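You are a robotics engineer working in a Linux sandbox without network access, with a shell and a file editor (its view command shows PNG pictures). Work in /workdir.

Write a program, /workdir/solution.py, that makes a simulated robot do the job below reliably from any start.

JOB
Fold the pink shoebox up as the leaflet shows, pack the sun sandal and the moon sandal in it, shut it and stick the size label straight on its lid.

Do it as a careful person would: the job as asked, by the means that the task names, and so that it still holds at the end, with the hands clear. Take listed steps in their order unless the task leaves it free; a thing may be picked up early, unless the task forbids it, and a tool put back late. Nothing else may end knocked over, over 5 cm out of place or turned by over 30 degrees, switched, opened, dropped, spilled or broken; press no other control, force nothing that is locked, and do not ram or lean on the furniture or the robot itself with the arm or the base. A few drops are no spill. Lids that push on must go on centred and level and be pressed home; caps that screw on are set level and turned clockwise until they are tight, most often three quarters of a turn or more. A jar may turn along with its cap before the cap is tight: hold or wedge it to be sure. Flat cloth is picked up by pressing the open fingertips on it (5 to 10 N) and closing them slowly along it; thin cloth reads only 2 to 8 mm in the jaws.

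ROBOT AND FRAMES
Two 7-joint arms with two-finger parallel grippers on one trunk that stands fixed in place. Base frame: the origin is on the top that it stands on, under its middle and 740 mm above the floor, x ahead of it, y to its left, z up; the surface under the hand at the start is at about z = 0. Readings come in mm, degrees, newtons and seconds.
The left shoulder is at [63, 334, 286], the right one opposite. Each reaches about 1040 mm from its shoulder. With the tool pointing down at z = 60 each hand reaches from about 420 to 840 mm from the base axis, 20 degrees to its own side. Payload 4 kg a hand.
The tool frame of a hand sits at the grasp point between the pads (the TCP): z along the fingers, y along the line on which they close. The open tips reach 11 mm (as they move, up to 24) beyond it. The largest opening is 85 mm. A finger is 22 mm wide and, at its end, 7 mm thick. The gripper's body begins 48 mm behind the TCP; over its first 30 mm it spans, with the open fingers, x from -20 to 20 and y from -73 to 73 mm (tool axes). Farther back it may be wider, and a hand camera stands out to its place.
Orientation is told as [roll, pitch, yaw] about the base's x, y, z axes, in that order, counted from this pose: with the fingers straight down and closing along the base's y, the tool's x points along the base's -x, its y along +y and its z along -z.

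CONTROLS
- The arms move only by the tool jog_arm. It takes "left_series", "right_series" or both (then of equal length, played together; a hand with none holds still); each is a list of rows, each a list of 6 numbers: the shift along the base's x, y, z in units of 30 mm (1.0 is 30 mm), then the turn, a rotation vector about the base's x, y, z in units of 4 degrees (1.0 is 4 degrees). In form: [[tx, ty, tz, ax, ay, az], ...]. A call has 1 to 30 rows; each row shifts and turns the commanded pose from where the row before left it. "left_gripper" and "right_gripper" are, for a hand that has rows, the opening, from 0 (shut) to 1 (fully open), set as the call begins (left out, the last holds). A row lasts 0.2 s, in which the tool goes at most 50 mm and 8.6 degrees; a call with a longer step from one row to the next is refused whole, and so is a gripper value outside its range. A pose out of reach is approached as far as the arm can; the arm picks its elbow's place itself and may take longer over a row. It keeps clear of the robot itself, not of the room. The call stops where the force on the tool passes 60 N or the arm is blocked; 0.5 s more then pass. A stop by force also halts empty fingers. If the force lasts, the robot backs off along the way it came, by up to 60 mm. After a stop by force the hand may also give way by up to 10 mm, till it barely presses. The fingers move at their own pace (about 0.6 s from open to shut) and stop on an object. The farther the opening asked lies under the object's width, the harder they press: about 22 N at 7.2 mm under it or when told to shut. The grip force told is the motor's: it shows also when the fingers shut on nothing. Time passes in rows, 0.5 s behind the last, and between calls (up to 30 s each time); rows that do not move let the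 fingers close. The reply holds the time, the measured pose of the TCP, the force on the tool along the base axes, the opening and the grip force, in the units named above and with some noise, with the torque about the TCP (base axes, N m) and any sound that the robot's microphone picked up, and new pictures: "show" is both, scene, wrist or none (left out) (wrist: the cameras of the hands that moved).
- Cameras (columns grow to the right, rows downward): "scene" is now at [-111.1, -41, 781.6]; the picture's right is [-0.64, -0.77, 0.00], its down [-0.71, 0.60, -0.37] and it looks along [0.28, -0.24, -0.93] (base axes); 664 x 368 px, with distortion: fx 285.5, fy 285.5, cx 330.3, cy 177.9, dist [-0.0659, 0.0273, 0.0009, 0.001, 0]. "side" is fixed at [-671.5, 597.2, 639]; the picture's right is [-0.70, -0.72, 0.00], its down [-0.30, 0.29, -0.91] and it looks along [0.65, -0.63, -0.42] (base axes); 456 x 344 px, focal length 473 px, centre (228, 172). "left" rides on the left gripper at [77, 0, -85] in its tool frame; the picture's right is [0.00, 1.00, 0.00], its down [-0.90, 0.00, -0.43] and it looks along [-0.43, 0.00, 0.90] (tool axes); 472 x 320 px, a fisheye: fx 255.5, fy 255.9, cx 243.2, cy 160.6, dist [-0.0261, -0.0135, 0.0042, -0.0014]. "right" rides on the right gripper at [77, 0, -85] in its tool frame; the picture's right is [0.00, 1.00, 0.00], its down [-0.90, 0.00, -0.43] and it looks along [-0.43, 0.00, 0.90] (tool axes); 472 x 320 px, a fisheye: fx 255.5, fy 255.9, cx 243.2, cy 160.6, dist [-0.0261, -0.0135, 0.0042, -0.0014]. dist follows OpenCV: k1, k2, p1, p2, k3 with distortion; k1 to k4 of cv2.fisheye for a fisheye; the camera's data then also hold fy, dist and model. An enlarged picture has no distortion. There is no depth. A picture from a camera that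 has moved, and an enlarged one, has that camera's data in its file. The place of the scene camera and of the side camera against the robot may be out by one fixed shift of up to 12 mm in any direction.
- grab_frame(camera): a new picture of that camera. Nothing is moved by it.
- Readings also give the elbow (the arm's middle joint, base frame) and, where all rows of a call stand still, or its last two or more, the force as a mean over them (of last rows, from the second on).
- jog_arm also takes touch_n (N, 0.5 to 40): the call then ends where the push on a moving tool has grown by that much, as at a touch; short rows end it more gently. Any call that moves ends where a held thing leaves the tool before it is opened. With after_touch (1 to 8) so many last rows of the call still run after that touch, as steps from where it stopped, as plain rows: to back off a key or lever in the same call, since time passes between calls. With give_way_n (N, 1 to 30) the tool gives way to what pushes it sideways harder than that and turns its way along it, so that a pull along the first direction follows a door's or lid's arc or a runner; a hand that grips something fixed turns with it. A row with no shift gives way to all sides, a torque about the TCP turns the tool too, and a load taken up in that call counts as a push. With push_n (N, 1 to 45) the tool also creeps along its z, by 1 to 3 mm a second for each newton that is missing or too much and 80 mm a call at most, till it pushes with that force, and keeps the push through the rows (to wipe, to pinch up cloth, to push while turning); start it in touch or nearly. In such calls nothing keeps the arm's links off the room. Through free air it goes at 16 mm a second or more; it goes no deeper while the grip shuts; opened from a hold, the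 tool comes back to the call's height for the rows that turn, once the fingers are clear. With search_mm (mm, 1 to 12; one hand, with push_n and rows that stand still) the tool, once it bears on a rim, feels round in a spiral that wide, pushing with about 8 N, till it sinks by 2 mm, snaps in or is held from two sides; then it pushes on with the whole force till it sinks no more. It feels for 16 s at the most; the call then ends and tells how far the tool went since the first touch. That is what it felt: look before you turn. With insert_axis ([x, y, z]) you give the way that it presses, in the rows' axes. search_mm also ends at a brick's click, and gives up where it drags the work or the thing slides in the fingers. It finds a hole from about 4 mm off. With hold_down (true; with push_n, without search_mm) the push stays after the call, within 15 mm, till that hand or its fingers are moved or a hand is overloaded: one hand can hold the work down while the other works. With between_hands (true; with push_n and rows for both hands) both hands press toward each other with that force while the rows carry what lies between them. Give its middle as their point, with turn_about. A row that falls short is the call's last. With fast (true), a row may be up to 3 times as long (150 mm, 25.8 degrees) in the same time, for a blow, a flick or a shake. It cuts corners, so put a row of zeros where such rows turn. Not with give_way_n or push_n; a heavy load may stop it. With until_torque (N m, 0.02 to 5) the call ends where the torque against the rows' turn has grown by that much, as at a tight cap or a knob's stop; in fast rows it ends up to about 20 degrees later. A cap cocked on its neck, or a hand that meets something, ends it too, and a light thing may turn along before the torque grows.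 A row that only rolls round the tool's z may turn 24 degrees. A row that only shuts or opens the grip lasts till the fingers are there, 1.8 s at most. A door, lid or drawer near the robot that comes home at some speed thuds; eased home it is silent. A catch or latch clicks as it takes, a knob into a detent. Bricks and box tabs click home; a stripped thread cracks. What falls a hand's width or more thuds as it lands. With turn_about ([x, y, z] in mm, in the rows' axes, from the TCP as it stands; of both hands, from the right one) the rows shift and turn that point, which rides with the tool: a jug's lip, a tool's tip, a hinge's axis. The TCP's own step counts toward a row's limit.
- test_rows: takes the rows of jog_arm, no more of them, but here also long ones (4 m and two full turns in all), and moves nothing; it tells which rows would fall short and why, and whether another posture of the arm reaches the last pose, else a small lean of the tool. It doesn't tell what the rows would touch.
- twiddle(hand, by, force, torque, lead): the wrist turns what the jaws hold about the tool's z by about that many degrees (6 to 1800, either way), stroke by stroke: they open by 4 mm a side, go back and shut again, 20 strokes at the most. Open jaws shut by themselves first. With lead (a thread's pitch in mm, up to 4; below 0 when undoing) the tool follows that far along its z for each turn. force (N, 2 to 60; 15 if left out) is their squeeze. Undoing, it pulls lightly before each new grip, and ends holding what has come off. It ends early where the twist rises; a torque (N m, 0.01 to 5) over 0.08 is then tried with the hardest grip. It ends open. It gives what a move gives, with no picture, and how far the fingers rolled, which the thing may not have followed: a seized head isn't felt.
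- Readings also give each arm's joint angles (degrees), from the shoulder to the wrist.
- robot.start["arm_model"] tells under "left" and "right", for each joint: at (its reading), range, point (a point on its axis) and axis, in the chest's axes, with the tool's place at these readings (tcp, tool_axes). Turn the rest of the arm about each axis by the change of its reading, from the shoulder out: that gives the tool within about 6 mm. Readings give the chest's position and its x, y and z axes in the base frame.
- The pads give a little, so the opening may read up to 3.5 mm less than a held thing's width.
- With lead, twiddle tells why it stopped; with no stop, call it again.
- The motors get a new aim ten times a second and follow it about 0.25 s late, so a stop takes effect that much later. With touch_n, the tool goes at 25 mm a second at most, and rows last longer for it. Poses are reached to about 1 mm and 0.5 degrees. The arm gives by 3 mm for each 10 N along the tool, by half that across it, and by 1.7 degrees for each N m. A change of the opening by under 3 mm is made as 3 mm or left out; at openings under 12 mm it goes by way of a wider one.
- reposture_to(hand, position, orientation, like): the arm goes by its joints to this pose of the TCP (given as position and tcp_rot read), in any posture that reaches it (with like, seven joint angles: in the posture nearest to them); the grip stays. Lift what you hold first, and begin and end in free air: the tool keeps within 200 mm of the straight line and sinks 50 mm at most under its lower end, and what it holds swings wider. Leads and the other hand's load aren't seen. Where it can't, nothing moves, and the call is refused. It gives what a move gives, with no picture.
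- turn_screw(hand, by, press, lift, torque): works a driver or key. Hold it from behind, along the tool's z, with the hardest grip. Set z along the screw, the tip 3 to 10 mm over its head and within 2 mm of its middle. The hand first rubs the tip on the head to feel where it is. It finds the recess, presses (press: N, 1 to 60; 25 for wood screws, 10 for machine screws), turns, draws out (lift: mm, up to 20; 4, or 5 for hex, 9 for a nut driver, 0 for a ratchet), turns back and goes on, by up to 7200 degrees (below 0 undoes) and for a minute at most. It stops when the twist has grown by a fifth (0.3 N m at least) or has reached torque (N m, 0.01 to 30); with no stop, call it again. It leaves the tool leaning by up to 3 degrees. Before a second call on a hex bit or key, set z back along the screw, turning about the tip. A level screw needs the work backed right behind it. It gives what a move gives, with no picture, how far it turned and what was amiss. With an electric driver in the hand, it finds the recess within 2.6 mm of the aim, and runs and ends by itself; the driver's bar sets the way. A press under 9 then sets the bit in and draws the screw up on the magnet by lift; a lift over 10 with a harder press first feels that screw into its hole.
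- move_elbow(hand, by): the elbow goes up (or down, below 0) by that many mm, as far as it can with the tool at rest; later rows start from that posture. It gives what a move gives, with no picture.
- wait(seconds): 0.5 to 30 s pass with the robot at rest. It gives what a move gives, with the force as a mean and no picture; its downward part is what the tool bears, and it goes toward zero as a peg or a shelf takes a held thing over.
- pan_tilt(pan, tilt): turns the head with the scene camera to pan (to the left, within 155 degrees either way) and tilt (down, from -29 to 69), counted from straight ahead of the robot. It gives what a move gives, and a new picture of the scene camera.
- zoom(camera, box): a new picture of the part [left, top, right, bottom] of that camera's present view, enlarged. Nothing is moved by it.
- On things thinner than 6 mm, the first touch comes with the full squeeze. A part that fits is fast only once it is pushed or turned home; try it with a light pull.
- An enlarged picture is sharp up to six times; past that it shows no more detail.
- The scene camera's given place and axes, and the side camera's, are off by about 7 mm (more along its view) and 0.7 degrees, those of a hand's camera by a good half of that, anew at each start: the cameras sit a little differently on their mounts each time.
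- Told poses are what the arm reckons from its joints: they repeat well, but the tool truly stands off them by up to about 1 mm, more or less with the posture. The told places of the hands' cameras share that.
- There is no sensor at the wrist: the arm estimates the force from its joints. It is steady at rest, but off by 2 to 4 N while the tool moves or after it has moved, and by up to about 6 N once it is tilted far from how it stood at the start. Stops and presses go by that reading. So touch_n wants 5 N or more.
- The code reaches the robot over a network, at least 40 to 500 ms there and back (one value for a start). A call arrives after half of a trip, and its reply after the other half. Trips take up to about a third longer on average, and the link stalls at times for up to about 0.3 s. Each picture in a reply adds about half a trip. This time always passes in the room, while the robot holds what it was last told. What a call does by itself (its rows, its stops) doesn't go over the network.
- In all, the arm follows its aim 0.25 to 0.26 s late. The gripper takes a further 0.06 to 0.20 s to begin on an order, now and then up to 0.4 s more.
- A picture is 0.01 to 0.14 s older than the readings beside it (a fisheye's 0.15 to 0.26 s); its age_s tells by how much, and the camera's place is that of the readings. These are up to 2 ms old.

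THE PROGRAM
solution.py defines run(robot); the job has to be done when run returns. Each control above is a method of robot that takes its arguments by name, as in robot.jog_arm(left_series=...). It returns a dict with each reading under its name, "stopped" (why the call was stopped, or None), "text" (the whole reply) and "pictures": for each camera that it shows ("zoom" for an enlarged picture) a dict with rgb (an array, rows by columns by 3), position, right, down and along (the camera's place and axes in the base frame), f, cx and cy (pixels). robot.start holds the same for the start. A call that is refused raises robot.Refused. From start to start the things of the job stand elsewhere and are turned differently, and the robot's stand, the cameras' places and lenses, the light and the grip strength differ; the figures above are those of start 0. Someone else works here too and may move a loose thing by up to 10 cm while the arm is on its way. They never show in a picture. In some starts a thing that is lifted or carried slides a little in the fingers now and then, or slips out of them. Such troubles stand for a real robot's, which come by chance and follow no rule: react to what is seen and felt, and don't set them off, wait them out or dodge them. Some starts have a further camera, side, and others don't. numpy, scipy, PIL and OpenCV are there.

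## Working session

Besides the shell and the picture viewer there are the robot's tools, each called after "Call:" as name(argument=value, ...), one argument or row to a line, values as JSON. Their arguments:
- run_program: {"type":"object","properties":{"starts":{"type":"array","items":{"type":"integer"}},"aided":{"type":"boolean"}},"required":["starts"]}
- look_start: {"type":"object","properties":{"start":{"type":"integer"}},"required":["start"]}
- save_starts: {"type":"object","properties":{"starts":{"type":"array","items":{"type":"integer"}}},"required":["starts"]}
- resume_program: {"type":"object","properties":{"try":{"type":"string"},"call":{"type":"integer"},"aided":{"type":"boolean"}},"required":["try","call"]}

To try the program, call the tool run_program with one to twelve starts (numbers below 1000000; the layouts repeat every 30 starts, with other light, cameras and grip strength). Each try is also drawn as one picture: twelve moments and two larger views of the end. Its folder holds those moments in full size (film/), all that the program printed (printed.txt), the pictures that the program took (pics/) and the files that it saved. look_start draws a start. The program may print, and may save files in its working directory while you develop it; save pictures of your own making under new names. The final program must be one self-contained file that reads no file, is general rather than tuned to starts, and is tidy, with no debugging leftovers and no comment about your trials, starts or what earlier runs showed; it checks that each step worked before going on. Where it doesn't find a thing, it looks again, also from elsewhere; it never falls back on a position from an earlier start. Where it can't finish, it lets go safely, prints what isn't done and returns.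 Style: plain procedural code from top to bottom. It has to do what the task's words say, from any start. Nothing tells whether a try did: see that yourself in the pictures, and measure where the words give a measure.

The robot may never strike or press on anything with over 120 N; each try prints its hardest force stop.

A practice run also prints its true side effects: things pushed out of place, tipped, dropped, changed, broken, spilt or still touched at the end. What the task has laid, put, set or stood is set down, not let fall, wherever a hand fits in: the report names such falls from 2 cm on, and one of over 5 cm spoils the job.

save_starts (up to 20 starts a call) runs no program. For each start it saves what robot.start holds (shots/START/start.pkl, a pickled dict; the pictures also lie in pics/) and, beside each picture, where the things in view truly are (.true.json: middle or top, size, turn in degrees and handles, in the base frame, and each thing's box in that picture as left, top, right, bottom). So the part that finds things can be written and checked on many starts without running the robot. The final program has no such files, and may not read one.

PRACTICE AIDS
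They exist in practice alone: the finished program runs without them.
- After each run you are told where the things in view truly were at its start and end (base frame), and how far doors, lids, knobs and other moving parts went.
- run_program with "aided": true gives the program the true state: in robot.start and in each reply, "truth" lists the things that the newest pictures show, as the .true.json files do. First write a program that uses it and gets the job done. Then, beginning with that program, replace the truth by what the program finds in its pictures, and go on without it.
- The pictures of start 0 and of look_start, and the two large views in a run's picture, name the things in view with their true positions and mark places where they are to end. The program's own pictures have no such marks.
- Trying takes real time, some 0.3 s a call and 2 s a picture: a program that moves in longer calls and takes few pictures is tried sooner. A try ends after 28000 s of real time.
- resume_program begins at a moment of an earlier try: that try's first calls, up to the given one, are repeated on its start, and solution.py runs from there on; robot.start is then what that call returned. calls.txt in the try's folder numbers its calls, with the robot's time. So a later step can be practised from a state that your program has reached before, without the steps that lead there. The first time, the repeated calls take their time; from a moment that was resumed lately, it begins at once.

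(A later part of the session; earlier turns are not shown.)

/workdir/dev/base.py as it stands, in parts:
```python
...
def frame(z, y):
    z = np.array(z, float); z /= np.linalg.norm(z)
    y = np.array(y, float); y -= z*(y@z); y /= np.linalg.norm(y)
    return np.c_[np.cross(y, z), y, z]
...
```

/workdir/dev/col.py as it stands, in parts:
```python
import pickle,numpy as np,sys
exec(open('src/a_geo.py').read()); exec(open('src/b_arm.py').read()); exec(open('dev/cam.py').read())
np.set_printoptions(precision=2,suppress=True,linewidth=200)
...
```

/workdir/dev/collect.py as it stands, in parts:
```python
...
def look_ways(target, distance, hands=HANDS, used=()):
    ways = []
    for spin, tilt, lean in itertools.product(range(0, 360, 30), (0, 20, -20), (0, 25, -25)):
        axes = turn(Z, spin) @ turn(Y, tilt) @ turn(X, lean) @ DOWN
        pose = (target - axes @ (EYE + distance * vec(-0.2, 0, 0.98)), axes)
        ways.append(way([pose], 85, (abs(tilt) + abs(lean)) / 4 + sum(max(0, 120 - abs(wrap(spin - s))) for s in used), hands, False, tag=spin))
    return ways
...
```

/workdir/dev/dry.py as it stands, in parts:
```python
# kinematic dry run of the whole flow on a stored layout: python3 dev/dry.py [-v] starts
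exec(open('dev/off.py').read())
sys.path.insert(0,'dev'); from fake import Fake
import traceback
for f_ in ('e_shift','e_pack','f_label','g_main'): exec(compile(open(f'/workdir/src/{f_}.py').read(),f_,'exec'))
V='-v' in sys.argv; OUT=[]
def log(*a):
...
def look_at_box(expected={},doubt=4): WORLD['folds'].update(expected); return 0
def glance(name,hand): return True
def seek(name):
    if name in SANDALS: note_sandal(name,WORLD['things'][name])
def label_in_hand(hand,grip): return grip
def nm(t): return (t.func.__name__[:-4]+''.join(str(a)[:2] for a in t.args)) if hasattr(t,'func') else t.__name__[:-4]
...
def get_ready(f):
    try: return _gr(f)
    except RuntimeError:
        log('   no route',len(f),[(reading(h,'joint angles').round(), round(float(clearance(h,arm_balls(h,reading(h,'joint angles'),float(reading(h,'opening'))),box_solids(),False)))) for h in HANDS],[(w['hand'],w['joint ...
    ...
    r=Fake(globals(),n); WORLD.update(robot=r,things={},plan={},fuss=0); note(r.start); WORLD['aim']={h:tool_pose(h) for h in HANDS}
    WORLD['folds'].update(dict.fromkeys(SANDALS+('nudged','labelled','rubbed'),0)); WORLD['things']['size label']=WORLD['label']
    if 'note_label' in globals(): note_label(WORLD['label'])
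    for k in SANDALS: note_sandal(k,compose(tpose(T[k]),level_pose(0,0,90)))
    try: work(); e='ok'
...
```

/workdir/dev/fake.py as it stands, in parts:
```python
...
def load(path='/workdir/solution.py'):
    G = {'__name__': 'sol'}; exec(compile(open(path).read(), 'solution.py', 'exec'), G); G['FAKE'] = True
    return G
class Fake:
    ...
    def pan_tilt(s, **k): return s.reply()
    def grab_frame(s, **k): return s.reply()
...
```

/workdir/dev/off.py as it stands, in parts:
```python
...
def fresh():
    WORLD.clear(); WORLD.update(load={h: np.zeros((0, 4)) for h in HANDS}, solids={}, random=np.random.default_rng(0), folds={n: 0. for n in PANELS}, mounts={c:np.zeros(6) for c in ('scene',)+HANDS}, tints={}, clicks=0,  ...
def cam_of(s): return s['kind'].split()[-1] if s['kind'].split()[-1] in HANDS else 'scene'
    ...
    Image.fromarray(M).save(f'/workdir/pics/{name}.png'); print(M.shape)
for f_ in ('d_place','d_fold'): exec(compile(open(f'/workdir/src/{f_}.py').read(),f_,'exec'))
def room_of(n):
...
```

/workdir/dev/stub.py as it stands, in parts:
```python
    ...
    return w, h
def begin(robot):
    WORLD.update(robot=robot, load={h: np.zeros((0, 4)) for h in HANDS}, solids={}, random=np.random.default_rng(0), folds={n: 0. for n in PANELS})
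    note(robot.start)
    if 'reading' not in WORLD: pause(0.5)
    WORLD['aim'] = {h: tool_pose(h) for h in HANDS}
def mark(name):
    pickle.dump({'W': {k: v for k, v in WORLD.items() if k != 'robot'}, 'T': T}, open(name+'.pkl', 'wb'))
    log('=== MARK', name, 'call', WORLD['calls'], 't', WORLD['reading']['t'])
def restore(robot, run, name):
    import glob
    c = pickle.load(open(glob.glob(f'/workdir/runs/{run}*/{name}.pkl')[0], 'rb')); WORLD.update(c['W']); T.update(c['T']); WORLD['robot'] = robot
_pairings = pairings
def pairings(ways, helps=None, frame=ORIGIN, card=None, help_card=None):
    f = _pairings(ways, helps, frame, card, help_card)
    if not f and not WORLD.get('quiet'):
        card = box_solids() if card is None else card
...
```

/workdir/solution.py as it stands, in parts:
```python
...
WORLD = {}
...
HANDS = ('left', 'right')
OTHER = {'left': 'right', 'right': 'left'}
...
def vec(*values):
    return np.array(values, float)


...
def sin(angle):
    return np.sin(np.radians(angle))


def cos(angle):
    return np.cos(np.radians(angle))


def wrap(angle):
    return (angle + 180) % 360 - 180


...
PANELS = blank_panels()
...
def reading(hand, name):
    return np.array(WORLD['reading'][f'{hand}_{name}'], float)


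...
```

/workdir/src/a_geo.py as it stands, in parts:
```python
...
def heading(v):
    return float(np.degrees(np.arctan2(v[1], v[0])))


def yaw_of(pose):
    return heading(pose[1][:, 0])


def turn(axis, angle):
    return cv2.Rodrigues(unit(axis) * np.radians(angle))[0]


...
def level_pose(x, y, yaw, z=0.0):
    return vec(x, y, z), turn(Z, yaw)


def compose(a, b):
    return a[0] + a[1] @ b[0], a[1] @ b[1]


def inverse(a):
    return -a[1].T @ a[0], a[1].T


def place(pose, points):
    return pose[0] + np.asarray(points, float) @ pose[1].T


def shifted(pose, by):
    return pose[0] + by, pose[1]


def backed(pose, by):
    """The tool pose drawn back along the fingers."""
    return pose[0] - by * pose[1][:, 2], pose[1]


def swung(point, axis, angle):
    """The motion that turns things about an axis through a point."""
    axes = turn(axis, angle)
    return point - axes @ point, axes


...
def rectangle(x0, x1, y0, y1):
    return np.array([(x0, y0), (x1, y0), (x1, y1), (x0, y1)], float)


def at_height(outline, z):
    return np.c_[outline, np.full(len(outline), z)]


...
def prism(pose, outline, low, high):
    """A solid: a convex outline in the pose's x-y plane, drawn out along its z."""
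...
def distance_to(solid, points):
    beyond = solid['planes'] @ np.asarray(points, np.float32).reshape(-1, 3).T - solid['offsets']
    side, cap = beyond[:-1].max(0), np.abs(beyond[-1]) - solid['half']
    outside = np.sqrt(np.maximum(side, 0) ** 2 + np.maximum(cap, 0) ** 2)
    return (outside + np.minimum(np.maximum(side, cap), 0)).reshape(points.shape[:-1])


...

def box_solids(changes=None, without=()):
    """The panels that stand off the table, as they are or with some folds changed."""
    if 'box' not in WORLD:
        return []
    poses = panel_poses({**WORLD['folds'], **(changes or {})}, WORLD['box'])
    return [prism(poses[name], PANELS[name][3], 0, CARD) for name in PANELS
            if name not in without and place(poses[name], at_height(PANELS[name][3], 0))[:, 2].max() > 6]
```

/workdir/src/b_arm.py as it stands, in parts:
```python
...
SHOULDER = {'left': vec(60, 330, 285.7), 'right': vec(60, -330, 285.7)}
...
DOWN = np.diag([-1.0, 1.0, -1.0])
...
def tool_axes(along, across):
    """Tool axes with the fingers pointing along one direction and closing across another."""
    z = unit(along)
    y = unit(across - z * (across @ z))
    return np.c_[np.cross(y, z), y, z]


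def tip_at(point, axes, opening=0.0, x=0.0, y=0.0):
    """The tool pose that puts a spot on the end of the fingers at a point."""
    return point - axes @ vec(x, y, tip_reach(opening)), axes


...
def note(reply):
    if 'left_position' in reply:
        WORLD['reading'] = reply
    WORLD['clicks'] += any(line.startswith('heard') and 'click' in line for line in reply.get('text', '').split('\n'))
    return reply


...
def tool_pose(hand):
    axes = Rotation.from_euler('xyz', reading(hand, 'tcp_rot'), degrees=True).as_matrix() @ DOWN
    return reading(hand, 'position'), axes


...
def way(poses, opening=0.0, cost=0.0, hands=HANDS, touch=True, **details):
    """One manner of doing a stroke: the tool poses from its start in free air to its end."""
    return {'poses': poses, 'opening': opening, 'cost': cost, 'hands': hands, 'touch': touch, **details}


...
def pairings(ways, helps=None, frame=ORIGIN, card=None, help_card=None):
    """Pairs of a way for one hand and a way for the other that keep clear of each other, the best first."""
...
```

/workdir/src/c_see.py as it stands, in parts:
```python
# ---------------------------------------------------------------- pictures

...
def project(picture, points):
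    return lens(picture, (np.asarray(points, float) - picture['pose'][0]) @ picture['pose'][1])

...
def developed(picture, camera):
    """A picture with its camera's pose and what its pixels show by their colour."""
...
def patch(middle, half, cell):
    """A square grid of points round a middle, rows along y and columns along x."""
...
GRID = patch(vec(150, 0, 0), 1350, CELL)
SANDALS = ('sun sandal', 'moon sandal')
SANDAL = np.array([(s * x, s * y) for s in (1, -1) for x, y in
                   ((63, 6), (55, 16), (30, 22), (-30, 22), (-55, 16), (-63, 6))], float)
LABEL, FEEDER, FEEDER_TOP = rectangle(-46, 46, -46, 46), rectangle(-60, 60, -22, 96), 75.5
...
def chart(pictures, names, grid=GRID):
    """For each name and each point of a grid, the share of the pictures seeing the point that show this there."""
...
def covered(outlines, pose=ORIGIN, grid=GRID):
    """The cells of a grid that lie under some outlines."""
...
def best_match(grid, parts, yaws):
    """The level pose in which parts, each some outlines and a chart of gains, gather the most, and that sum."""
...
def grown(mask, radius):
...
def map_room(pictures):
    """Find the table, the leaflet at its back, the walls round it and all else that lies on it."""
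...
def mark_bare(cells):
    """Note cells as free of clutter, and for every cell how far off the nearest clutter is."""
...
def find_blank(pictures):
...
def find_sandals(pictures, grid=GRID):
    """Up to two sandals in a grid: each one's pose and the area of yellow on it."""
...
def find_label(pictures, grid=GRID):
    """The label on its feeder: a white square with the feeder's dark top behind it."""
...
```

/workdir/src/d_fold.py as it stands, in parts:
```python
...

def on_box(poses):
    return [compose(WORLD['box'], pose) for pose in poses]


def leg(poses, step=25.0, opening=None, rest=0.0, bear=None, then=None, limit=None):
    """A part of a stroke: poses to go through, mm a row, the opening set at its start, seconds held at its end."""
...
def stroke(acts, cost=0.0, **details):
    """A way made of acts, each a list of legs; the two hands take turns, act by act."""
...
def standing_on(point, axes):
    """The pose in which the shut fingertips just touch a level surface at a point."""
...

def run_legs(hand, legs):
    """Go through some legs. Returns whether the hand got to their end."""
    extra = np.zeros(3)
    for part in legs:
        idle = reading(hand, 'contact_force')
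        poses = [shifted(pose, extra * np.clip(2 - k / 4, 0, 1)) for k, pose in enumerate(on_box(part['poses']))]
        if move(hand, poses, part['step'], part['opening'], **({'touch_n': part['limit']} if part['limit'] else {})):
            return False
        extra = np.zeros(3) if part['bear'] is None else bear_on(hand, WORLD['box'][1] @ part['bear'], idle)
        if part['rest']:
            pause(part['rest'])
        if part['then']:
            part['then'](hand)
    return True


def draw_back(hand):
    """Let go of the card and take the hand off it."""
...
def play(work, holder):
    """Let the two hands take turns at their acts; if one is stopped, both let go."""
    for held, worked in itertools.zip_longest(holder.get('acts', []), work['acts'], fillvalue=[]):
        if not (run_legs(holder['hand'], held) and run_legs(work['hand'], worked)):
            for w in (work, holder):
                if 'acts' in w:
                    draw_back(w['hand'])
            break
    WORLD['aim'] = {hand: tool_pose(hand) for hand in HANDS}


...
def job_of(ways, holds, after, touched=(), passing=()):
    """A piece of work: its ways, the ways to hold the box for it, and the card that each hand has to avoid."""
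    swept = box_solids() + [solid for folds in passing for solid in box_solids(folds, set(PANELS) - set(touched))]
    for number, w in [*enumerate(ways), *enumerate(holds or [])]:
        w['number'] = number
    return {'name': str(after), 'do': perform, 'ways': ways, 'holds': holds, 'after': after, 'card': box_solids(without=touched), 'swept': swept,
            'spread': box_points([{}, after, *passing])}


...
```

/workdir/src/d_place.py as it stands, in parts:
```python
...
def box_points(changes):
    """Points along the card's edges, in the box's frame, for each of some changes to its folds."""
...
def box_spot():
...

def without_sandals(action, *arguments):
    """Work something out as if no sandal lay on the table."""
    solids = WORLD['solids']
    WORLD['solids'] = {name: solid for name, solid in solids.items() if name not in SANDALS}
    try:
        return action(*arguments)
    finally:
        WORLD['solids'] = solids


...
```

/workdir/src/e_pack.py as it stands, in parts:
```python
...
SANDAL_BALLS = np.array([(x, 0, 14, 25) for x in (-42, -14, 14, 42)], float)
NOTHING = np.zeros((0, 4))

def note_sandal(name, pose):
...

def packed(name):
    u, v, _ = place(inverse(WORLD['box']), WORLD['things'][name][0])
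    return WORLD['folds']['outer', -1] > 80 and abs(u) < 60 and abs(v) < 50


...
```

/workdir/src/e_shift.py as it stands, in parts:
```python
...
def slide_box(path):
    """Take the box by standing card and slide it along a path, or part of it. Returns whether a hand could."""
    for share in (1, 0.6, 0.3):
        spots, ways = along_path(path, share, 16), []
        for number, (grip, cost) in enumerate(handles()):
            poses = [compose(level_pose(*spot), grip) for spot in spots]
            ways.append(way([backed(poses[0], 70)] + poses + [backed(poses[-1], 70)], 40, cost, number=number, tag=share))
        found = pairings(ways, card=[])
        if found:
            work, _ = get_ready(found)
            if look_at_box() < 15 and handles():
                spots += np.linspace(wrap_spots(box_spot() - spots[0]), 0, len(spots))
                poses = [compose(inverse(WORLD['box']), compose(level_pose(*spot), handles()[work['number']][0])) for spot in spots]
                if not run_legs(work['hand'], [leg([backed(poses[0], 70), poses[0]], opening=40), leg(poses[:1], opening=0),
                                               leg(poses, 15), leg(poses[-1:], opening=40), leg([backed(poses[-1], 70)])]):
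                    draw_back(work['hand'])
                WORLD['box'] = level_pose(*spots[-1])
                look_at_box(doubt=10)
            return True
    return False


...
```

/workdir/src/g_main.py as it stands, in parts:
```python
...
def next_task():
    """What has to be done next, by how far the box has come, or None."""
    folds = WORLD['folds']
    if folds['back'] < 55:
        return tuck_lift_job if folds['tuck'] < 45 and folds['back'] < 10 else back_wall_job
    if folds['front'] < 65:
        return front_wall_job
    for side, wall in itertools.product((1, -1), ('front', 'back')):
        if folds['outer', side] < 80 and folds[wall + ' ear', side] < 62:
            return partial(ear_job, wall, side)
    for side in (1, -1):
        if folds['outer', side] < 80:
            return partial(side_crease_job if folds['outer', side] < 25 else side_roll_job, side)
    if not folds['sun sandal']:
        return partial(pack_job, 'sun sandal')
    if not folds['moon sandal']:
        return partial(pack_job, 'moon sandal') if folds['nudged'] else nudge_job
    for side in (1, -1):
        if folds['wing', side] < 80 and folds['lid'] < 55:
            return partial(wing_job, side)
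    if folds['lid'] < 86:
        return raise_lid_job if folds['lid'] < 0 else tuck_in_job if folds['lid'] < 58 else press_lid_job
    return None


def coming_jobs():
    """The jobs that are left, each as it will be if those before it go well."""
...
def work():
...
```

```bash
cd /workdir && cat > src/f_label.py <<'EOF'
# ---------------------------------------------------------------- the label

LABEL_HALF, LABEL_BEND, LID_TOP = 46.0, 15.3, 68.6
LABEL_SPOT = level_pose(18, 1, 0, LID_TOP)
LABEL_BALLS = np.array([(x, y, 0, 16) for x in (-34, 0, 34) for y in (-34, 0, 34)], float)


def bent_up(grip, angle):
    return compose(swung(-LABEL_BEND * Y, X, -angle), grip)


def peel_ways(side, spin, slant):
    """Ways to pinch a free corner of the label, curl it off its backing and lift it, in the label's frame."""
    along = cos(slant) * Y - side * sin(slant) * X
    grip = tip_at(vec(side * (32 - 6 * sin(slant)), -33 - 6 * abs(sin(slant)), 0), tool_axes(along, spin * Z))
    ways = []
    for angle in (30, 20, 42, 54):
        pose = bent_up(grip, angle)
        under = shifted(pose, -Z * (3 + max(0, (31 * sin(angle) - 16) / cos(angle))))
        curled = compose(swung(side * LABEL_BEND * X, Y, -15 * side), pose)
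        legs = [leg([backed(shifted(under, -30 * Y), 50), shifted(under, -30 * Y), under], 10, opening=32),
                leg([pose], 4), leg([pose], opening=0), leg([curled, shifted(curled, 12 * Z)], 3),
                leg([shifted(pose, (40 + 70 * sin(angle)) * Z)], 10)]
        ways.append(stroke([legs], abs(angle - 35) / 4 + abs(slant) / 4, grip=grip, tag=(side, spin, slant, angle)))
    return ways


def lay_ways(peel):
    """The label's far edge is set on the lid first, then the sheet is let down about it."""
    ways = []
    for angle in (35, 50, 65):
        poses = [compose(LABEL_SPOT, compose(swung(LABEL_HALF * Y, X, -a), bent_up(peel['grip'], angle - a)))
                 for a in np.linspace(angle, 0, 6)]
        away = shifted(poses[-1], vec(0, -30, 12))
        legs = [leg([shifted(poses[0], 45 * Z), poses[0]], 8), leg(poses, 4), leg(poses[-1:], opening=20, rest=0.5),
                leg([away], 3), leg([backed(away, 60)], 10)]
        ways.append(stroke([legs], peel['cost'] + (angle - 35) / 3, hands=(peel['hand'],), peel=peel, tag=(peel['tag'], angle)))
    return ways


def label_job():
    peels = []
    for hand, *pinch in itertools.product(HANDS, (1, -1), (1, -1), (0, 20, -20, 45, -45)):
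        peels += without(['size label'], options, hand, peel_ways(*pinch), WORLD['things']['size label'], [])[:1]
    if not peels:
        raise RuntimeError('no hand can take the label off its feeder')
    ways = [w for peel in sorted(peels, key=lambda peel: peel['cost'])[:14] for w in lay_ways(peel)]
    return {**job_of(ways, None, {'labelled': 1}, PANELS), 'do': stick_label}


def label_in_hand(peel):
    """Show the label to the other hand's camera. Returns the grip in the label's frame as seen, or None."""
    hand, found = peel['hand'], []
    for middle in itertools.product((300, 120), (0, 120, -120), (300,)):
        for yaw, tilt in itertools.product(range(0, 360, 45), (0, 25)):
            label = vec(*middle), turn(Z, yaw) @ turn(X, -tilt)
            found += pairings([way([compose(label, peel['grip'])], hands=(hand,), touch=False)],
                              look_ways(label[0], 230, (OTHER[hand],)))[:1]
    get_ready(sorted(found, key=lambda pairing: pairing[0]))
    label = find_sheet([hand_picture(OTHER[hand])], compose(tool_pose(hand), inverse(peel['grip'])))
    return label and compose(inverse(label), tool_pose(hand))


def stick_label(task, found):
    peel, start = found[0][1]['peel'], WORLD['things']['size label']
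    hand = get_ready(without(['size label'], pairings, [peel], None, start))[0]['hand']
    if not glance('size label', hand) or np.linalg.norm(WORLD['things']['size label'][0] - start[0]) > 12:
        seek('size label')
        return
    if not run_legs(hand, peel['acts'][0], WORLD['things']['size label']):
        draw_back(hand)
    WORLD['load'][hand] = np.c_[place(inverse(peel['grip']), LABEL_BALLS[:, :3]), LABEL_BALLS[:, 3]]
    grip = label_in_hand(peel)
    if grip is None:
        WORLD['load'][hand] = NOTHING
        seek('size label')
        return
    lay, _ = get_ready(pairings(lay_ways({**peel, 'grip': grip}), frame=WORLD['box'], card=[]))
    look_at_box()
    WORLD['load'][hand] = NOTHING
    play(lay, {'hand': OTHER[hand]})
    look_at_box({'labelled': 1})


def rub_job():
    """Dab the label down all over, from the edge that was laid first to the corner that was held."""
    ways = []
    for spin, tilt in itertools.product(range(0, 360, 45), (0, 15, -15, 30, -30)):
        dabs = [standing_on(place(LABEL_SPOT, (x, y, 0)), turn(Z, spin) @ turn(Y, tilt) @ DOWN)
                for y in (30, 0, -28) for x in (-30, 0, 30)]
        legs = [leg([backed(dabs[0], 80), shifted(dabs[0], 12 * Z)], opening=0)]
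        legs += [leg([shifted(last, 12 * Z), shifted(dab, vec(0, 12, 12)), dab], 12, then=partial(press_down, force=8))
                 for last, dab in zip(dabs[:1] + dabs, dabs)]
        ways.append(stroke([legs + [leg([shifted(dabs[-1], 30 * Z), backed(dabs[-1], 80)])]], abs(tilt) / 2, tag=(spin, tilt)))
    return job_of(ways, None, {'rubbed': 1}, LID)
EOF
cat /tmp/dry_all.txt
```

```text
(no output)
```

View /workdir/start0/pics/000_scene.png

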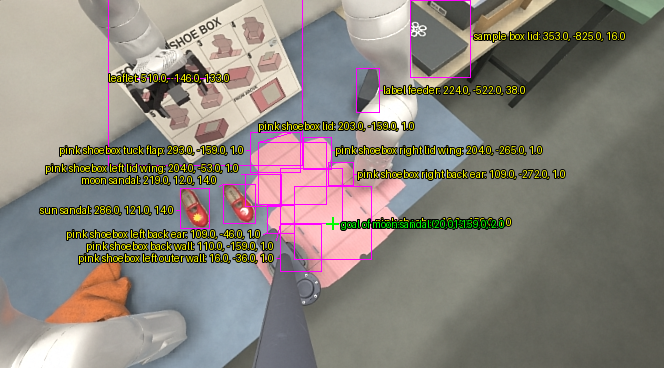

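```bash
cd /workdir && cat > src/c_look.py <<'EOF'
# ---------------------------------------------------------------- looking

EYE, GAZE, NECK = vec(77, 0, -85), vec(-0.2, 0, 0.98), vec(-155, 0, 830)
NOTHING = np.zeros((0, 4))


def hand_picture(hand):
    return developed(note(WORLD['robot'].grab_frame(camera=hand))['pictures'][hand], hand)


def head_picture(pan, tilt):
    reply = note(WORLD['robot'].pan_tilt(pan=float(np.clip(pan, -110, 110)), tilt=float(min(tilt, 69))))
    WORLD['head view'] = developed(reply['pictures']['scene'], 'scene')
    return WORLD['head view']


def close_up(points):
    """An enlarged picture of some points from the head, which turns to them if it has to."""
    view, off = WORLD['head view'], points.mean(0) - NECK
    size = np.array(view['rgb'].shape[1::-1])
    if np.any(np.abs(project(view, points) - size / 2) > size / 2 - 10):
        view = head_picture(heading(off), heading((np.hypot(*off[:2]), -off[2])))
    pixels = np.clip(project(view, points), 12, size - 12)
    box = np.r_[pixels.min(0) - 12, pixels.max(0) + 12].astype(int)
    return developed(note(WORLD['robot'].zoom(camera='scene', box=box.tolist()))['pictures']['zoom'], 'scene')


def look_ways(target, distance, hands=HANDS, used=()):
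    """Ways to point a hand's camera down at a target, if possible turned otherwise than in some used pictures."""
    ways = []
    for spin, tilt, lean in itertools.product(range(0, 360, 30), (0, 20, -20), (0, 25, -25)):
        axes = turn(Z, spin) @ turn(Y, tilt) @ turn(X, lean) @ DOWN
        alike = sum(max(0, 0.5 + axes[:, 1] @ picture['pose'][1][:, 0]) for picture in used)
        ways.append(way([(target - axes @ (EYE + distance * GAZE), axes)], 85, (abs(tilt) + abs(lean)) / 4 + 60 * alike, hands, False))
    return ways


def look_over(target, distance, hands=HANDS, used=()):
    """A list with a picture of a target from a hand above it; it is empty if no hand gets there."""
    for share in (1, 1.3, 0.75):
        try:
            hand = get_ready(pairings(look_ways(target, share * distance, hands, used)))[0]['hand']
        except RuntimeError:
            continue
        picture = hand_picture(hand)
        mark_bare(chart([picture], ('table',))[0] > 0.9)
        return [picture]
    return []


def note_thing(name, pose):
    WORLD['things'][name] = pose
    WORLD['solids'].pop(name, None)
    if name == 'size label':
        WORLD['solids'][name] = prism(pose, rectangle(-60, 60, -46, 96), -FEEDER_TOP, 0)
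    elif not packed(name):
        WORLD['solids'][name] = prism(pose, SANDAL, 0, 28)
    if name in WORLD['solids']:
        mark_bare(grown(covered([WORLD['solids'][name]['outline']], pose), 25 if name in SANDALS else 55))


def find(name, pictures, grid):
    """The pose of a thing that the pictures show on a grid, or None."""
    if name in SANDALS:
        return next((pose for pose, yellow in find_sandals(pictures, grid) if (yellow > 0.012) == (name == 'sun sandal')), None)
    return find_label(pictures, grid) if name == 'size label' else find_blank(pictures)


def glance(name, hand):
    """Whether a hand's camera, from where it is, finds a thing near its last place."""
    pose = find(name, [hand_picture(hand)], patch(WORLD['things'][name][0] * (1, 1, 0), 170, 2))
    if pose:
        note_thing(name, pose)
    return bool(pose)


def least_known(pictures, tried):
    """The middle of the largest part of the table within reach that no hand's camera has seen, and its area."""
    reach = np.min([np.linalg.norm(GRID - SHOULDER[hand], axis=-1) for hand in HANDS], 0) < 900
    unknown = reach & (distance_to(WORLD['table'], GRID) < 0) & ~WORLD['bare']
    close = [picture for picture in pictures if picture['camera'] in HANDS]
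    if close:
        unknown &= chart(close, ('clear',))[0] < 0.5
    areas = cv2.blur(np.float32(unknown), (50, 50)) * 250 ** 2
    for point in tried:
        areas[np.linalg.norm(GRID - point, axis=-1) < 200] = -1
    return GRID.reshape(-1, 3)[np.argmax(areas)], areas.max()


def search(name, pictures):
    """Find a thing in these pictures, or in more that are added to them, and take a close look at it."""
    tried = []
    for _ in range(10):
        guess = find(name, pictures, GRID)
        if guess and all(np.linalg.norm(guess[0] - point) > 40 for point in tried):
            tried.append(guess[0])
            close = look_over(place(guess, 90 * Y), 340) if name == 'shoebox' else look_over(guess[0], 230)
            pictures += close
            pose = close and find(name, close, patch(guess[0] * (1, 1, 0), 170, 2))
            if pose:
                return pose
        else:
            tried.append(least_known(pictures, tried)[0])
            pictures += look_over(tried[-1], 380)
    raise RuntimeError(f'the {name} is not to be found')


def seek(name):
    """Find a thing again, near its last place or anywhere."""
    last = WORLD['things'][name][0]
    hand = min(HANDS, key=lambda hand: np.linalg.norm(tool_pose(hand)[0] - last))
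    if not glance(name, hand):
        note_thing(name, search(name, look_over(last, 300) + [head_picture(pan, 62) for pan in (-90, 0, 90)]))


def survey():
    """Map the room, find the things of the job and set the hands' cameras true on the flat blank."""
    pictures = [head_picture(pan, 62) for pan in (0, -55, -110, 55, 110)]
    pictures += [hand_picture(hand) for hand in HANDS]
    map_room(pictures)
    WORLD['box'] = search('shoebox', pictures)
    views = pictures[-1:]
    for hand in 2 * HANDS:
        used = [view for view in views if view['camera'] == hand]
        if len(used) < 2:
            views += look_over(place(WORLD['box'], 90 * Y), 340, (hand,), used)
    pictures += views[1:]
    fit_blank(views)
    for name in ('size label',) + SANDALS:
        note_thing(name, search(name, pictures))
    pictures += [head_picture(pan, 69) for pan in (90, 0, -90)]
    tried = []
    for _ in range(4):
        map_room(pictures)
        mark_bare(grown(covered([panel[3] for panel in PANELS.values()], WORLD['box']), 25))
        for name, pose in WORLD['things'].items():
            note_thing(name, pose)
        point, area = least_known(pictures, tried)
        if area < 12000 or len(tried) == 3:
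            break
        tried.append(point)
        pictures += look_over(point, 380)


def look_at_box(expected=None, doubt=4.0):
    """Fit the box to new pictures, starting from what is expected of it. Returns how far off that it stands."""
    corners = at_height(PANELS['base'][3], 0)
    before, start = place(WORLD['box'], corners), dict(WORLD['folds'])
    WORLD['folds'].update(expected or {})
    points = place(WORLD['box'], box_points([{}]))
    pictures = [hand_picture(hand) for hand in HANDS] + [close_up(points)]
    fit_box(pictures, start, doubt)
    return np.linalg.norm(place(WORLD['box'], corners) - before, axis=1).max()
EOF
python3 - <<'EOF'
import re
def sub(f,a,b,n=1):
    s=open(f).read(); assert a in s,(f,a); open(f,'w').write(s.replace(a,b) if n==0 else s.replace(a,b,n))
sub('src/d_place.py','''def without_sandals(action, *arguments):
    """Work something out as if no sandal lay on the table."""''','''def without(names, action, *arguments):
    """Work something out as if some things were not on the table."""''')
sub('src/d_place.py','if name not in SANDALS}','if name not in names}')
for f in ('src/d_place.py','src/e_shift.py'): sub(f,'without_sandals(','without(SANDALS, ',0)
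sub('src/a_geo.py','def box_solids(changes=None, without=()):','def box_solids(changes=None, but=()):')
sub('src/a_geo.py','if name not in without and','if name not in but and')
sub('src/d_fold.py','box_solids(without=touched)','box_solids(but=touched)')
s=open('src/e_pack.py').read()
i=s.index('NOTHING ='); j=s.index('def packed')
open('src/e_pack.py','w').write(s[:i]+'\n\n'+s[j:])
sub('src/d_fold.py','''def on_box(poses):
    return [compose(WORLD['box'], pose) for pose in poses]


''','')
sub('src/d_fold.py','''def run_legs(hand, legs):
    """Go through some legs. Returns whether the hand got to their end."""''','''def run_legs(hand, legs, frame):
    """Go through some legs that are given in a frame. Returns whether the hand got to their end."""''')
sub('src/d_fold.py',"[shifted(pose, extra * np.clip(2 - k / 4, 0, 1)) for k, pose in enumerate(on_box(part['poses']))]","[shifted(compose(frame, pose), extra * np.clip(2 - k / 4, 0, 1)) for k, pose in enumerate(part['poses'])]")
sub('src/d_fold.py',"run_legs(holder['hand'], held) and run_legs(work['hand'], worked)","run_legs(holder['hand'], held, WORLD['box']) and run_legs(work['hand'], worked, WORLD['box'])")
sub('src/e_shift.py',"leg([backed(poses[-1], 70)])]):","leg([backed(poses[-1], 70)])], WORLD['box']):")
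sub('src/g_main.py','''    return None


def coming''','''    return label_job if not folds['labelled'] else rub_job if not folds['rubbed'] else None


def coming''')
open('src/g_main.py','a').write('''

def begin(robot):
    WORLD.update(robot=robot, load=dict.fromkeys(HANDS, NOTHING), solids={}, things={}, plan={}, tints={}, poster=[],
                 folds=dict.fromkeys([*PANELS, *SANDALS, 'nudged', 'labelled', 'rubbed'], 0.0), clicks=0, fuss=0,
                 mounts={camera: np.zeros(6) for camera in ('scene',) + HANDS}, random=np.random.default_rng(0))
    note(robot.start)
    WORLD['aim'] = {hand: tool_pose(hand) for hand in HANDS}


def run(robot):
    begin(robot)
    survey()
    work()
''')
open('src/c_see.py','a').write('''

def find_sheet(pictures, frame):
    """The label where it lies within a little of a pose, in that pose's plane, or None."""
    grid = patch(np.zeros(3), 90, 1)
    white, pink, blue = chart(pictures, ('white', 'pink', 'table'), place(frame, grid))
    parts = [([LABEL], white - 0.5)]
    pose, _ = best_match(grid, parts, range(-24, 25, 3))
    pose, _ = best_match(grid, parts, yaw_of(pose) + np.arange(-2, 2.1, 0.5))
    return compose(frame, pose) if white[covered([LABEL], pose, grid)].mean() > 0.35 else None
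''')
EOF
cat /tmp/dry_all.txt
```

```text
(no output)
```

```bash
cd /workdir && pkill -f xargs; pkill -f dry.py; python3 - <<'EOF'
def sub(f,a,b,n=1):
    s=open(f).read(); assert a in s,(f,a); open(f,'w').write(s.replace(a,b) if n==0 else s.replace(a,b,n))
sub('dev/off.py',"for f_ in ('d_place','d_fold')","for f_ in ('c_look','d_place','d_fold','e_shift','e_pack','f_label','g_main')")
sub('dev/off.py',"clicks=0, poster=[])","clicks=0, poster=[], things={})")
sub('dev/dry.py',"for f_ in ('e_shift','e_pack','f_label','g_main'): exec(compile(open(f'/workdir/src/{f_}.py').read(),f_,'exec'))\n","")
sub('dev/dry.py',"""    if name in SANDALS: note_sandal(name,WORLD['things'][name])
def label_in_hand(hand,grip): return grip""","""    note_thing(name,WORLD['things'][name])
def hand_picture(h): return None
def find_sheet(p,frame): return frame""")
sub('dev/dry.py',"""; WORLD['things']['size label']=WORLD['label']
    if 'note_label' in globals(): note_label(WORLD['label'])
    for k in SANDALS: note_sandal(""","""; note_thing('size label',WORLD['label'])
    for k in SANDALS: note_thing(""")
EOF
cat > sub.py <<'EOF'
def sub(f,a,b,n=1):
    f='/workdir/'+(f if '/' in f else f'src/{f}.py')
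    s=open(f).read(); assert a in s,(f,a); assert n==0 or s.count(a)==1,('many',f,a); open(f,'w').write(s.replace(a,b))
def between(f,a,b,new):
    f='/workdir/'+(f if '/' in f else f'src/{f}.py')
    s=open(f).read(); i=s.index(a); j=s.index(b,i+1) if b else len(s); open(f,'w').write(s[:i]+new+s[j:])
EOF
export OPENBLAS_NUM_THREADS=1; (python3 dev/dry.py -v 5 2>&1 | cut -c1-200 > /tmp/d5.txt &); python3 dev/dry.py 1 2>&1 | cut -c1-200; sleep 5; cat /tmp/d5.txt
```

```text
!!! jog beyond limits left [ 70.  52.   1.  42.   1.  97. -78.] [8.8]
!!! jog beyond limits left [ 58.  44.   6.  95. 121. -37.  -9.] [25.]
!!! jog beyond limits left [ 60.  47.  10.  88. 128. -46. -19.] [10.6]
1 ok F P D D 33 27 F D D 82 29 50 F S 10 10 38 49 32 31 F 41 6 F 28 F S 14 40 23 F S 30 12 9 5 t835 cpu80
    plan_spots [[350, -341, 8], [372, -273, -23], [332, -403, -22]]
    lay_aside [311.4 196.4   1. ]
    lay_aside [168.9  55.2   1. ]
    drag_box (True, array([ 366., -317.,    7.]))
tuck_lift [ 366. -317.    7.] 35 [('left', (1, 0)), ('right', ((0, 150), 90, -40))] t71 cpu20
back_wall [ 366. -317.    7.] 19 [('left', (-1, 0, 30)), ('right', ((0, -28), 90, -15))] t106 cpu22
    plan_spots [[306, -257, 7], [312, -213, -14]]
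    drag_box (True, array([ 307., -254.,    7.]))
front_wall [ 307. -254.    7.] 78 [('right', (1, 25)), ('left', ((0, 35), 270, -15))] t176 cpu33
earfr1 [ 307. -254.    7.] 19 [('right', (1, 0)), ('left', ((-125, 0), 240, -15))] t212 cpu34
earba1 [ 307. -254.    7.] 48 [('right', (-1, 0)), ('left', ((-125, 0), 240, -15))] t242 cpu36
    plan_spots [[312, -238, -54]]
    slide True [ 312. -238.  -54.]
earfr-1 [ 312. -238.  -54.] 9 [('left', (-1, 0)), ('right', ((125, 0), 180, -15))] t288 cpu45
earba-1 [ 312. -238.  -54.] 9 [('left', (1, 0)), ('right', ((125, 0), 180, -15))] t316 cpu47
side_crease1 [ 312. -238.  -54.] 28 [('right', (1, 0)), ('left', ((-40, 0), 300, -15))] t342 cpu48
side_roll1 [ 312. -238.  -54.] 50 [('right', (-1, 0, 42, -1)), ('left', (1, 0))] t386 cpu50
side_crease-1 [ 312. -238.  -54.] 48 [('left', (1, 0)), ('right', ((40, 0), 180, -15))] t425 cpu51
side_roll-1 [ 312. -238.  -54.] 33 [('left', (1, 0, 42, -1)), ('right', ((86, 0, 69.7), 180, -15))] t477 cpu53
packsu [ 312. -238.  -54.] 14 [('left', (0, -15)), ('right', None)] t516 cpu54
nudge [ 312. -238.  -54.] 5 [('left', (1, -12, 0)), ('right', None)] t540 cpu55
    plan_spots [[312, -238, -54], [326, -429, -21]]
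packmo [ 312. -238.  -54.] 18 [('left', (180, 0)), ('right', None)] t552 cpu62
    plan_spots [[278, -306, -30], [339, -434, -26]]
    slide True [ 278. -306.  -30.]
wing1 [ 278. -306.  -30.] 14 [('right', (1, 15, 38)), ('left', (45, 1, 0, 0))] t584 cpu68
wing-1 [ 278. -306.  -30.] 36 [('right', (1, 15, 30)), ('left', (45, 1, 0, 0))] t610 cpu69
raise_lid [ 278. -306.  -30.] 21 [('right', (-1, 0, 20)), ('left', None)] t639 cpu70
    plan_spots [[362, -307, 10]]
    slide True [ 362. -307.   10.]
tuck_in [ 362. -307.   10.] 28 [('right', (1, 0, 15)), ('left', (1, 0, 45))] t682 cpu75
press_lid [ 362. -307.   10.] 11 [('left', (135, 0)), ('right', None)] t713 cpu76
label [ 362. -307.   10.] 16 [('right', ((-1, 1, 0, 30), 35)), ('left', None)] t731 cpu77
rub [ 362. -307.   10.] 5 [('right', (45, 0)), ('left', None)] t766 cpu79
5 ok F P P D 35 19 F D 78 19 48 F S 9 9 28 50 48 33 14 5 F 18 F S 14 36 21 F S 28 11 16 5 t814 cpu79
```

```bash
cd /workdir && cat > dev/stub.py <<'EOF'


# ---- dev helpers
import time, pickle, traceback, glob, os
from PIL import Image
np.set_printoptions(precision=1, suppress=True, linewidth=200)
T = {}; T0 = time.time(); D = {'calls': 0, 'looks': 0, 'task': 'survey', 'seen': set(), 'count': {}, 'raw': []}
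def log(*a):
    with open('log.txt', 'a') as f: f.write(' '.join(str(x) for x in a)+'\n')
class Counting:
    def __init__(s, r): s.r = r; s.Refused = r.Refused; s.start = r.start
    def __getattr__(s, k):
        def f(**kw):
            try: out = getattr(s.r, k)(**kw)
            except s.Refused as e: log('   REFUSED', k, str(e)[:200]); raise
            D['calls'] += 1; return out
        return f
_note = note
def note(reply):
    for t in reply.get('truth') or []:
        T[t['name'].replace('pink shoebox ', '')] = t; D['seen'].add(t['name'].replace('pink shoebox ', ''))
    if reply.get('stopped'): log('   STOP', f"#{D['calls']}", reply['stopped'][:110])
    for l in reply.get('text', '').split('\n'):
        if l.startswith('heard'): log('     ', l[:80])
    return _note(reply)
TN = {'front': 'front wall', 'back': 'back wall', 'lid': 'lid', 'tuck': 'tuck flap'}
for s_, n_ in ((1, 'right'), (-1, 'left')):
    TN.update({('front ear', s_): n_+' front ear', ('back ear', s_): n_+' back ear', ('outer', s_): n_+' outer wall', ('rim', s_): n_+' wall top', ('inner', s_): n_+' inner wall', ('wing', s_): n_+' lid wing'})
def short(n): return n if isinstance(n, str) else ''.join(w[0] for w in n[0].split())+'+-'[n[1] < 0]
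def true_box():
    b = T['pink shoebox']; yaw = b['yaw']
    ys = [yaw+wrap(heading(np.array(T[TN[n]]['axis'])*PANELS[n][2][0])-yaw) for n in ('front', 'back', 'lid', 'tuck') if TN[n] in D['seen']]
    return level_pose(b['centre'][0], b['centre'][1], np.clip(np.mean(ys), yaw-0.5, yaw+0.5) if ys else yaw)
def true_folds(): return {k: T[n]['now'] for k, n in TN.items() if n in D['seen']}
def ints(v): return str(np.round(v).astype(int).tolist()).replace(' ', '')
LAST = {}
def changes(folds):
    now = {short(k): round(v) for k, v in folds.items()}
    out = ' '.join(f'{k}={v}' for k, v in now.items() if abs(LAST.get(k, 0)-v) > 2); LAST.update({k: v for k, v in now.items() if abs(LAST.get(k, 0)-v) > 2})
    return out
def st(h):
    return f"{h[0]} e{ints((tool_pose(h)[0]-WORLD['aim'][h][0])@WORLD['box'][1])} F{ints(reading(h, 'contact_force')@WORLD['box'][1])} o{reading(h, 'opening')}"
def peek(label='', cams=()): log(label)
_developed = developed
def developed(picture, camera):
    p = _developed(picture, camera)
    p['raw'] = {**picture, 'kind': 'x '+camera, 'reading': {k: v for k, v in WORLD['reading'].items() if k not in ('pictures', 'text', 'truth', 'arm_model')}, 'load': dict(WORLD['load'])}
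    return p
def record(kind, pictures, **more):
    D['looks'] += 1
    keep = {k: WORLD.get(k) for k in ('box', 'folds', 'things', 'mounts', 'tints', 'poster', 'table', 'solids')}
    pickle.dump({'kind': kind, 'task': D['task'], 'pictures': [p['raw'] for p in pictures], 'W': keep, 'T': T, 'seen': D['seen'], 'call': D['calls'],
                 'true': (true_box(), true_folds()) if 'pink shoebox' in T else None, **more}, open(f"look{D['looks']:03d}.pkl", 'wb'))
def compare(what):
    if 'pink shoebox' not in T:
        log(f"   {what}{D['looks']}", ints(box_spot()), changes({k: WORLD['folds'][k] for k in PANELS})); return
    box, folds = true_box(), true_folds(); e = compose(inverse(box), WORLD['box'])
    bad = {k: WORLD['folds'][k]-v for k, v in folds.items() if abs(WORLD['folds'][k]-v) > 4}
    log(f"   {what}{D['looks']}", ints([*box[0][:2], yaw_of(box)]), f"tilt{T['pink shoebox']['tilt']}"*(T['pink shoebox']['tilt'] > 1), changes(folds), '| err', vec(*e[0][:2], yaw_of(e)), ' '.join(f'{short(k)}{v:+.0f}' for k, v in bad.items()))
    if TRUST == 0 or (TRUST == 1 and (np.linalg.norm(e[0]) > 5 or max(map(abs, [0, *bad.values()])) > 15)):
        WORLD['box'] = box; WORLD['folds'].update(folds)
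        if TRUST: log('   !! took truth')
_fit_box, _fit_blank = globals().get('fit_box'), globals().get('fit_blank')
def fit_box(pictures, *a):
    record('box', pictures, args=a); r = True
    if _fit_box: r = _fit_box(pictures, *a)
    compare('look'); D['seen'] = set()
    return r
def fit_blank(pictures):
    record('blank', pictures)
    if _fit_blank: _fit_blank(pictures)
    compare('blank'); D['seen'] = set()
_find = find
def find(name, pictures, grid):
    pose = _find(name, pictures, grid)
    if grid is not GRID: record('find', pictures, name=name, grid=grid[len(grid)//2, len(grid)//2])
    t = T.get(name if name != 'shoebox' else 'pink shoebox')
    log(f"   find{D['looks']}"*(grid is not GRID) or '   guess', name, pose and ints([*pose[0][:2], yaw_of(pose)]), t and ('true', ints([*t['centre'], t['yaw']+90*(name in SANDALS), t['tilt']])), t and 'box' in WORLD and name in SANDALS and ('inbox', ints(place(inverse(WORLD['box']), t['centre']))))
    return pose
_find_sheet = find_sheet
def find_sheet(pictures, frame):
    record('sheet', pictures, frame=frame); pose = _find_sheet(pictures, frame); t = T.get('size label')
    log(f"   sheet{D['looks']}", pose and (place(inverse(frame), pose[0]), round(yaw_of(compose(inverse(frame), pose)), 1)), t and ('true', place(inverse(frame), t['centre']), t['yaw'], t['tilt'], round(yaw_of(frame))))
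    return pose if TRUST else frame
_get_ready = get_ready
def get_ready(found):
    w, h = _get_ready(found)
    if 'tag' in w: log('  ready', len(found), [(x['hand'][0], round(x['cost']), round(x.get('room', 0)), x.get('tag')) for x in (w, h)])
    return w, h
def nm(t): return (t.func.__name__[:-4]+''.join(str(a)[:2] for a in t.args)) if hasattr(t, 'func') else t.__name__[:-4]
_settle = settle_box
def settle_box(task, jobs):
    D['task'] = nm(task); k = D['count'][nm(task)] = D['count'].get(nm(task), 0)+1
    pickle.dump({'W': {k: v for k, v in WORLD.items() if k != 'robot'}, 'T': T, 'D': D}, open(f"at{D['calls']}.pkl", 'wb'))
    log(f"== {nm(task)} #{D['calls']} t{WORLD['reading']['t']:.0f} real{time.time()-T0:.0f} cpu{time.process_time():.0f}")
    if k > MOST or nm(task) in UNTIL: raise KeyboardInterrupt('dev stop')
    return _settle(task, jobs)
def wrapf(name, show):
    g = globals()[name]
    def f(*a):
        r = g(*a); log('  ', name, show(r, *a)); return r
    globals()[name] = f
wrapf('plan_spots', lambda r, *a: ints([p for i, p in enumerate(r[0]) if i == 0 or (p != r[0][i-1]).any()]))
wrapf('drag_box', lambda r, g: (r, ints(g)))
wrapf('slide_box', lambda r, p: (r, ints(p)))
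wrapf('draw_back', lambda r, h: h)
_run = run
def run(robot):
    robot = Counting(robot)
    try:
        if robot.start.get('t', 1) > 0:
            files = [f for r in RESUME for f in glob.glob(f'/workdir/runs/{r}.pkl')]
            c = min((pickle.load(open(f, 'rb')) for f in files), key=lambda c: abs(c['W']['reading']['t']-robot.start.get('t', 0)))
            WORLD.update(c['W'], robot=robot); T.update(c['T']); D.update(c['D'], count={}); patch_world()
            work()
        else: _run(robot)
        log('DONE', f"t{WORLD['reading']['t']:.0f} real{time.time()-T0:.0f} cpu{time.process_time():.0f}")
    except (Exception, KeyboardInterrupt): log(traceback.format_exc()[-600:])
def patch_world(): pass
TRUST, MOST, UNTIL, RESUME = 0, 3, (), ()
EOF
cat > mk.sh <<'EOF'
#!/bin/bash
# ./mk.sh 'TRUST=1; UNTIL=("wing1",)'   -> dev build
cd /workdir; for f in a_geo b_arm c_see c_fit c_look d_place d_fold e_shift e_pack f_label g_main; do [ -f src/$f.py ] && { cat src/$f.py; echo; echo; }; done > solution.py; cat dev/stub.py >> solution.py; echo "$1" >> solution.py; python3 -c "import ast;ast.parse(open('solution.py').read())"
EOF
./mk.sh 'TRUST=0'; head -5 runs/054_start3/calls.txt | cut -c1-150; grep -i -m2 refus runs/*/calls.txt | head -3 | cut -c1-200
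```

```text
1 1.2 s pan_tilt
2 1.4 s grab_frame
3 3.9 s reposture_to
4 10.4 s reposture_to
5 12.3 s jog_arm
```

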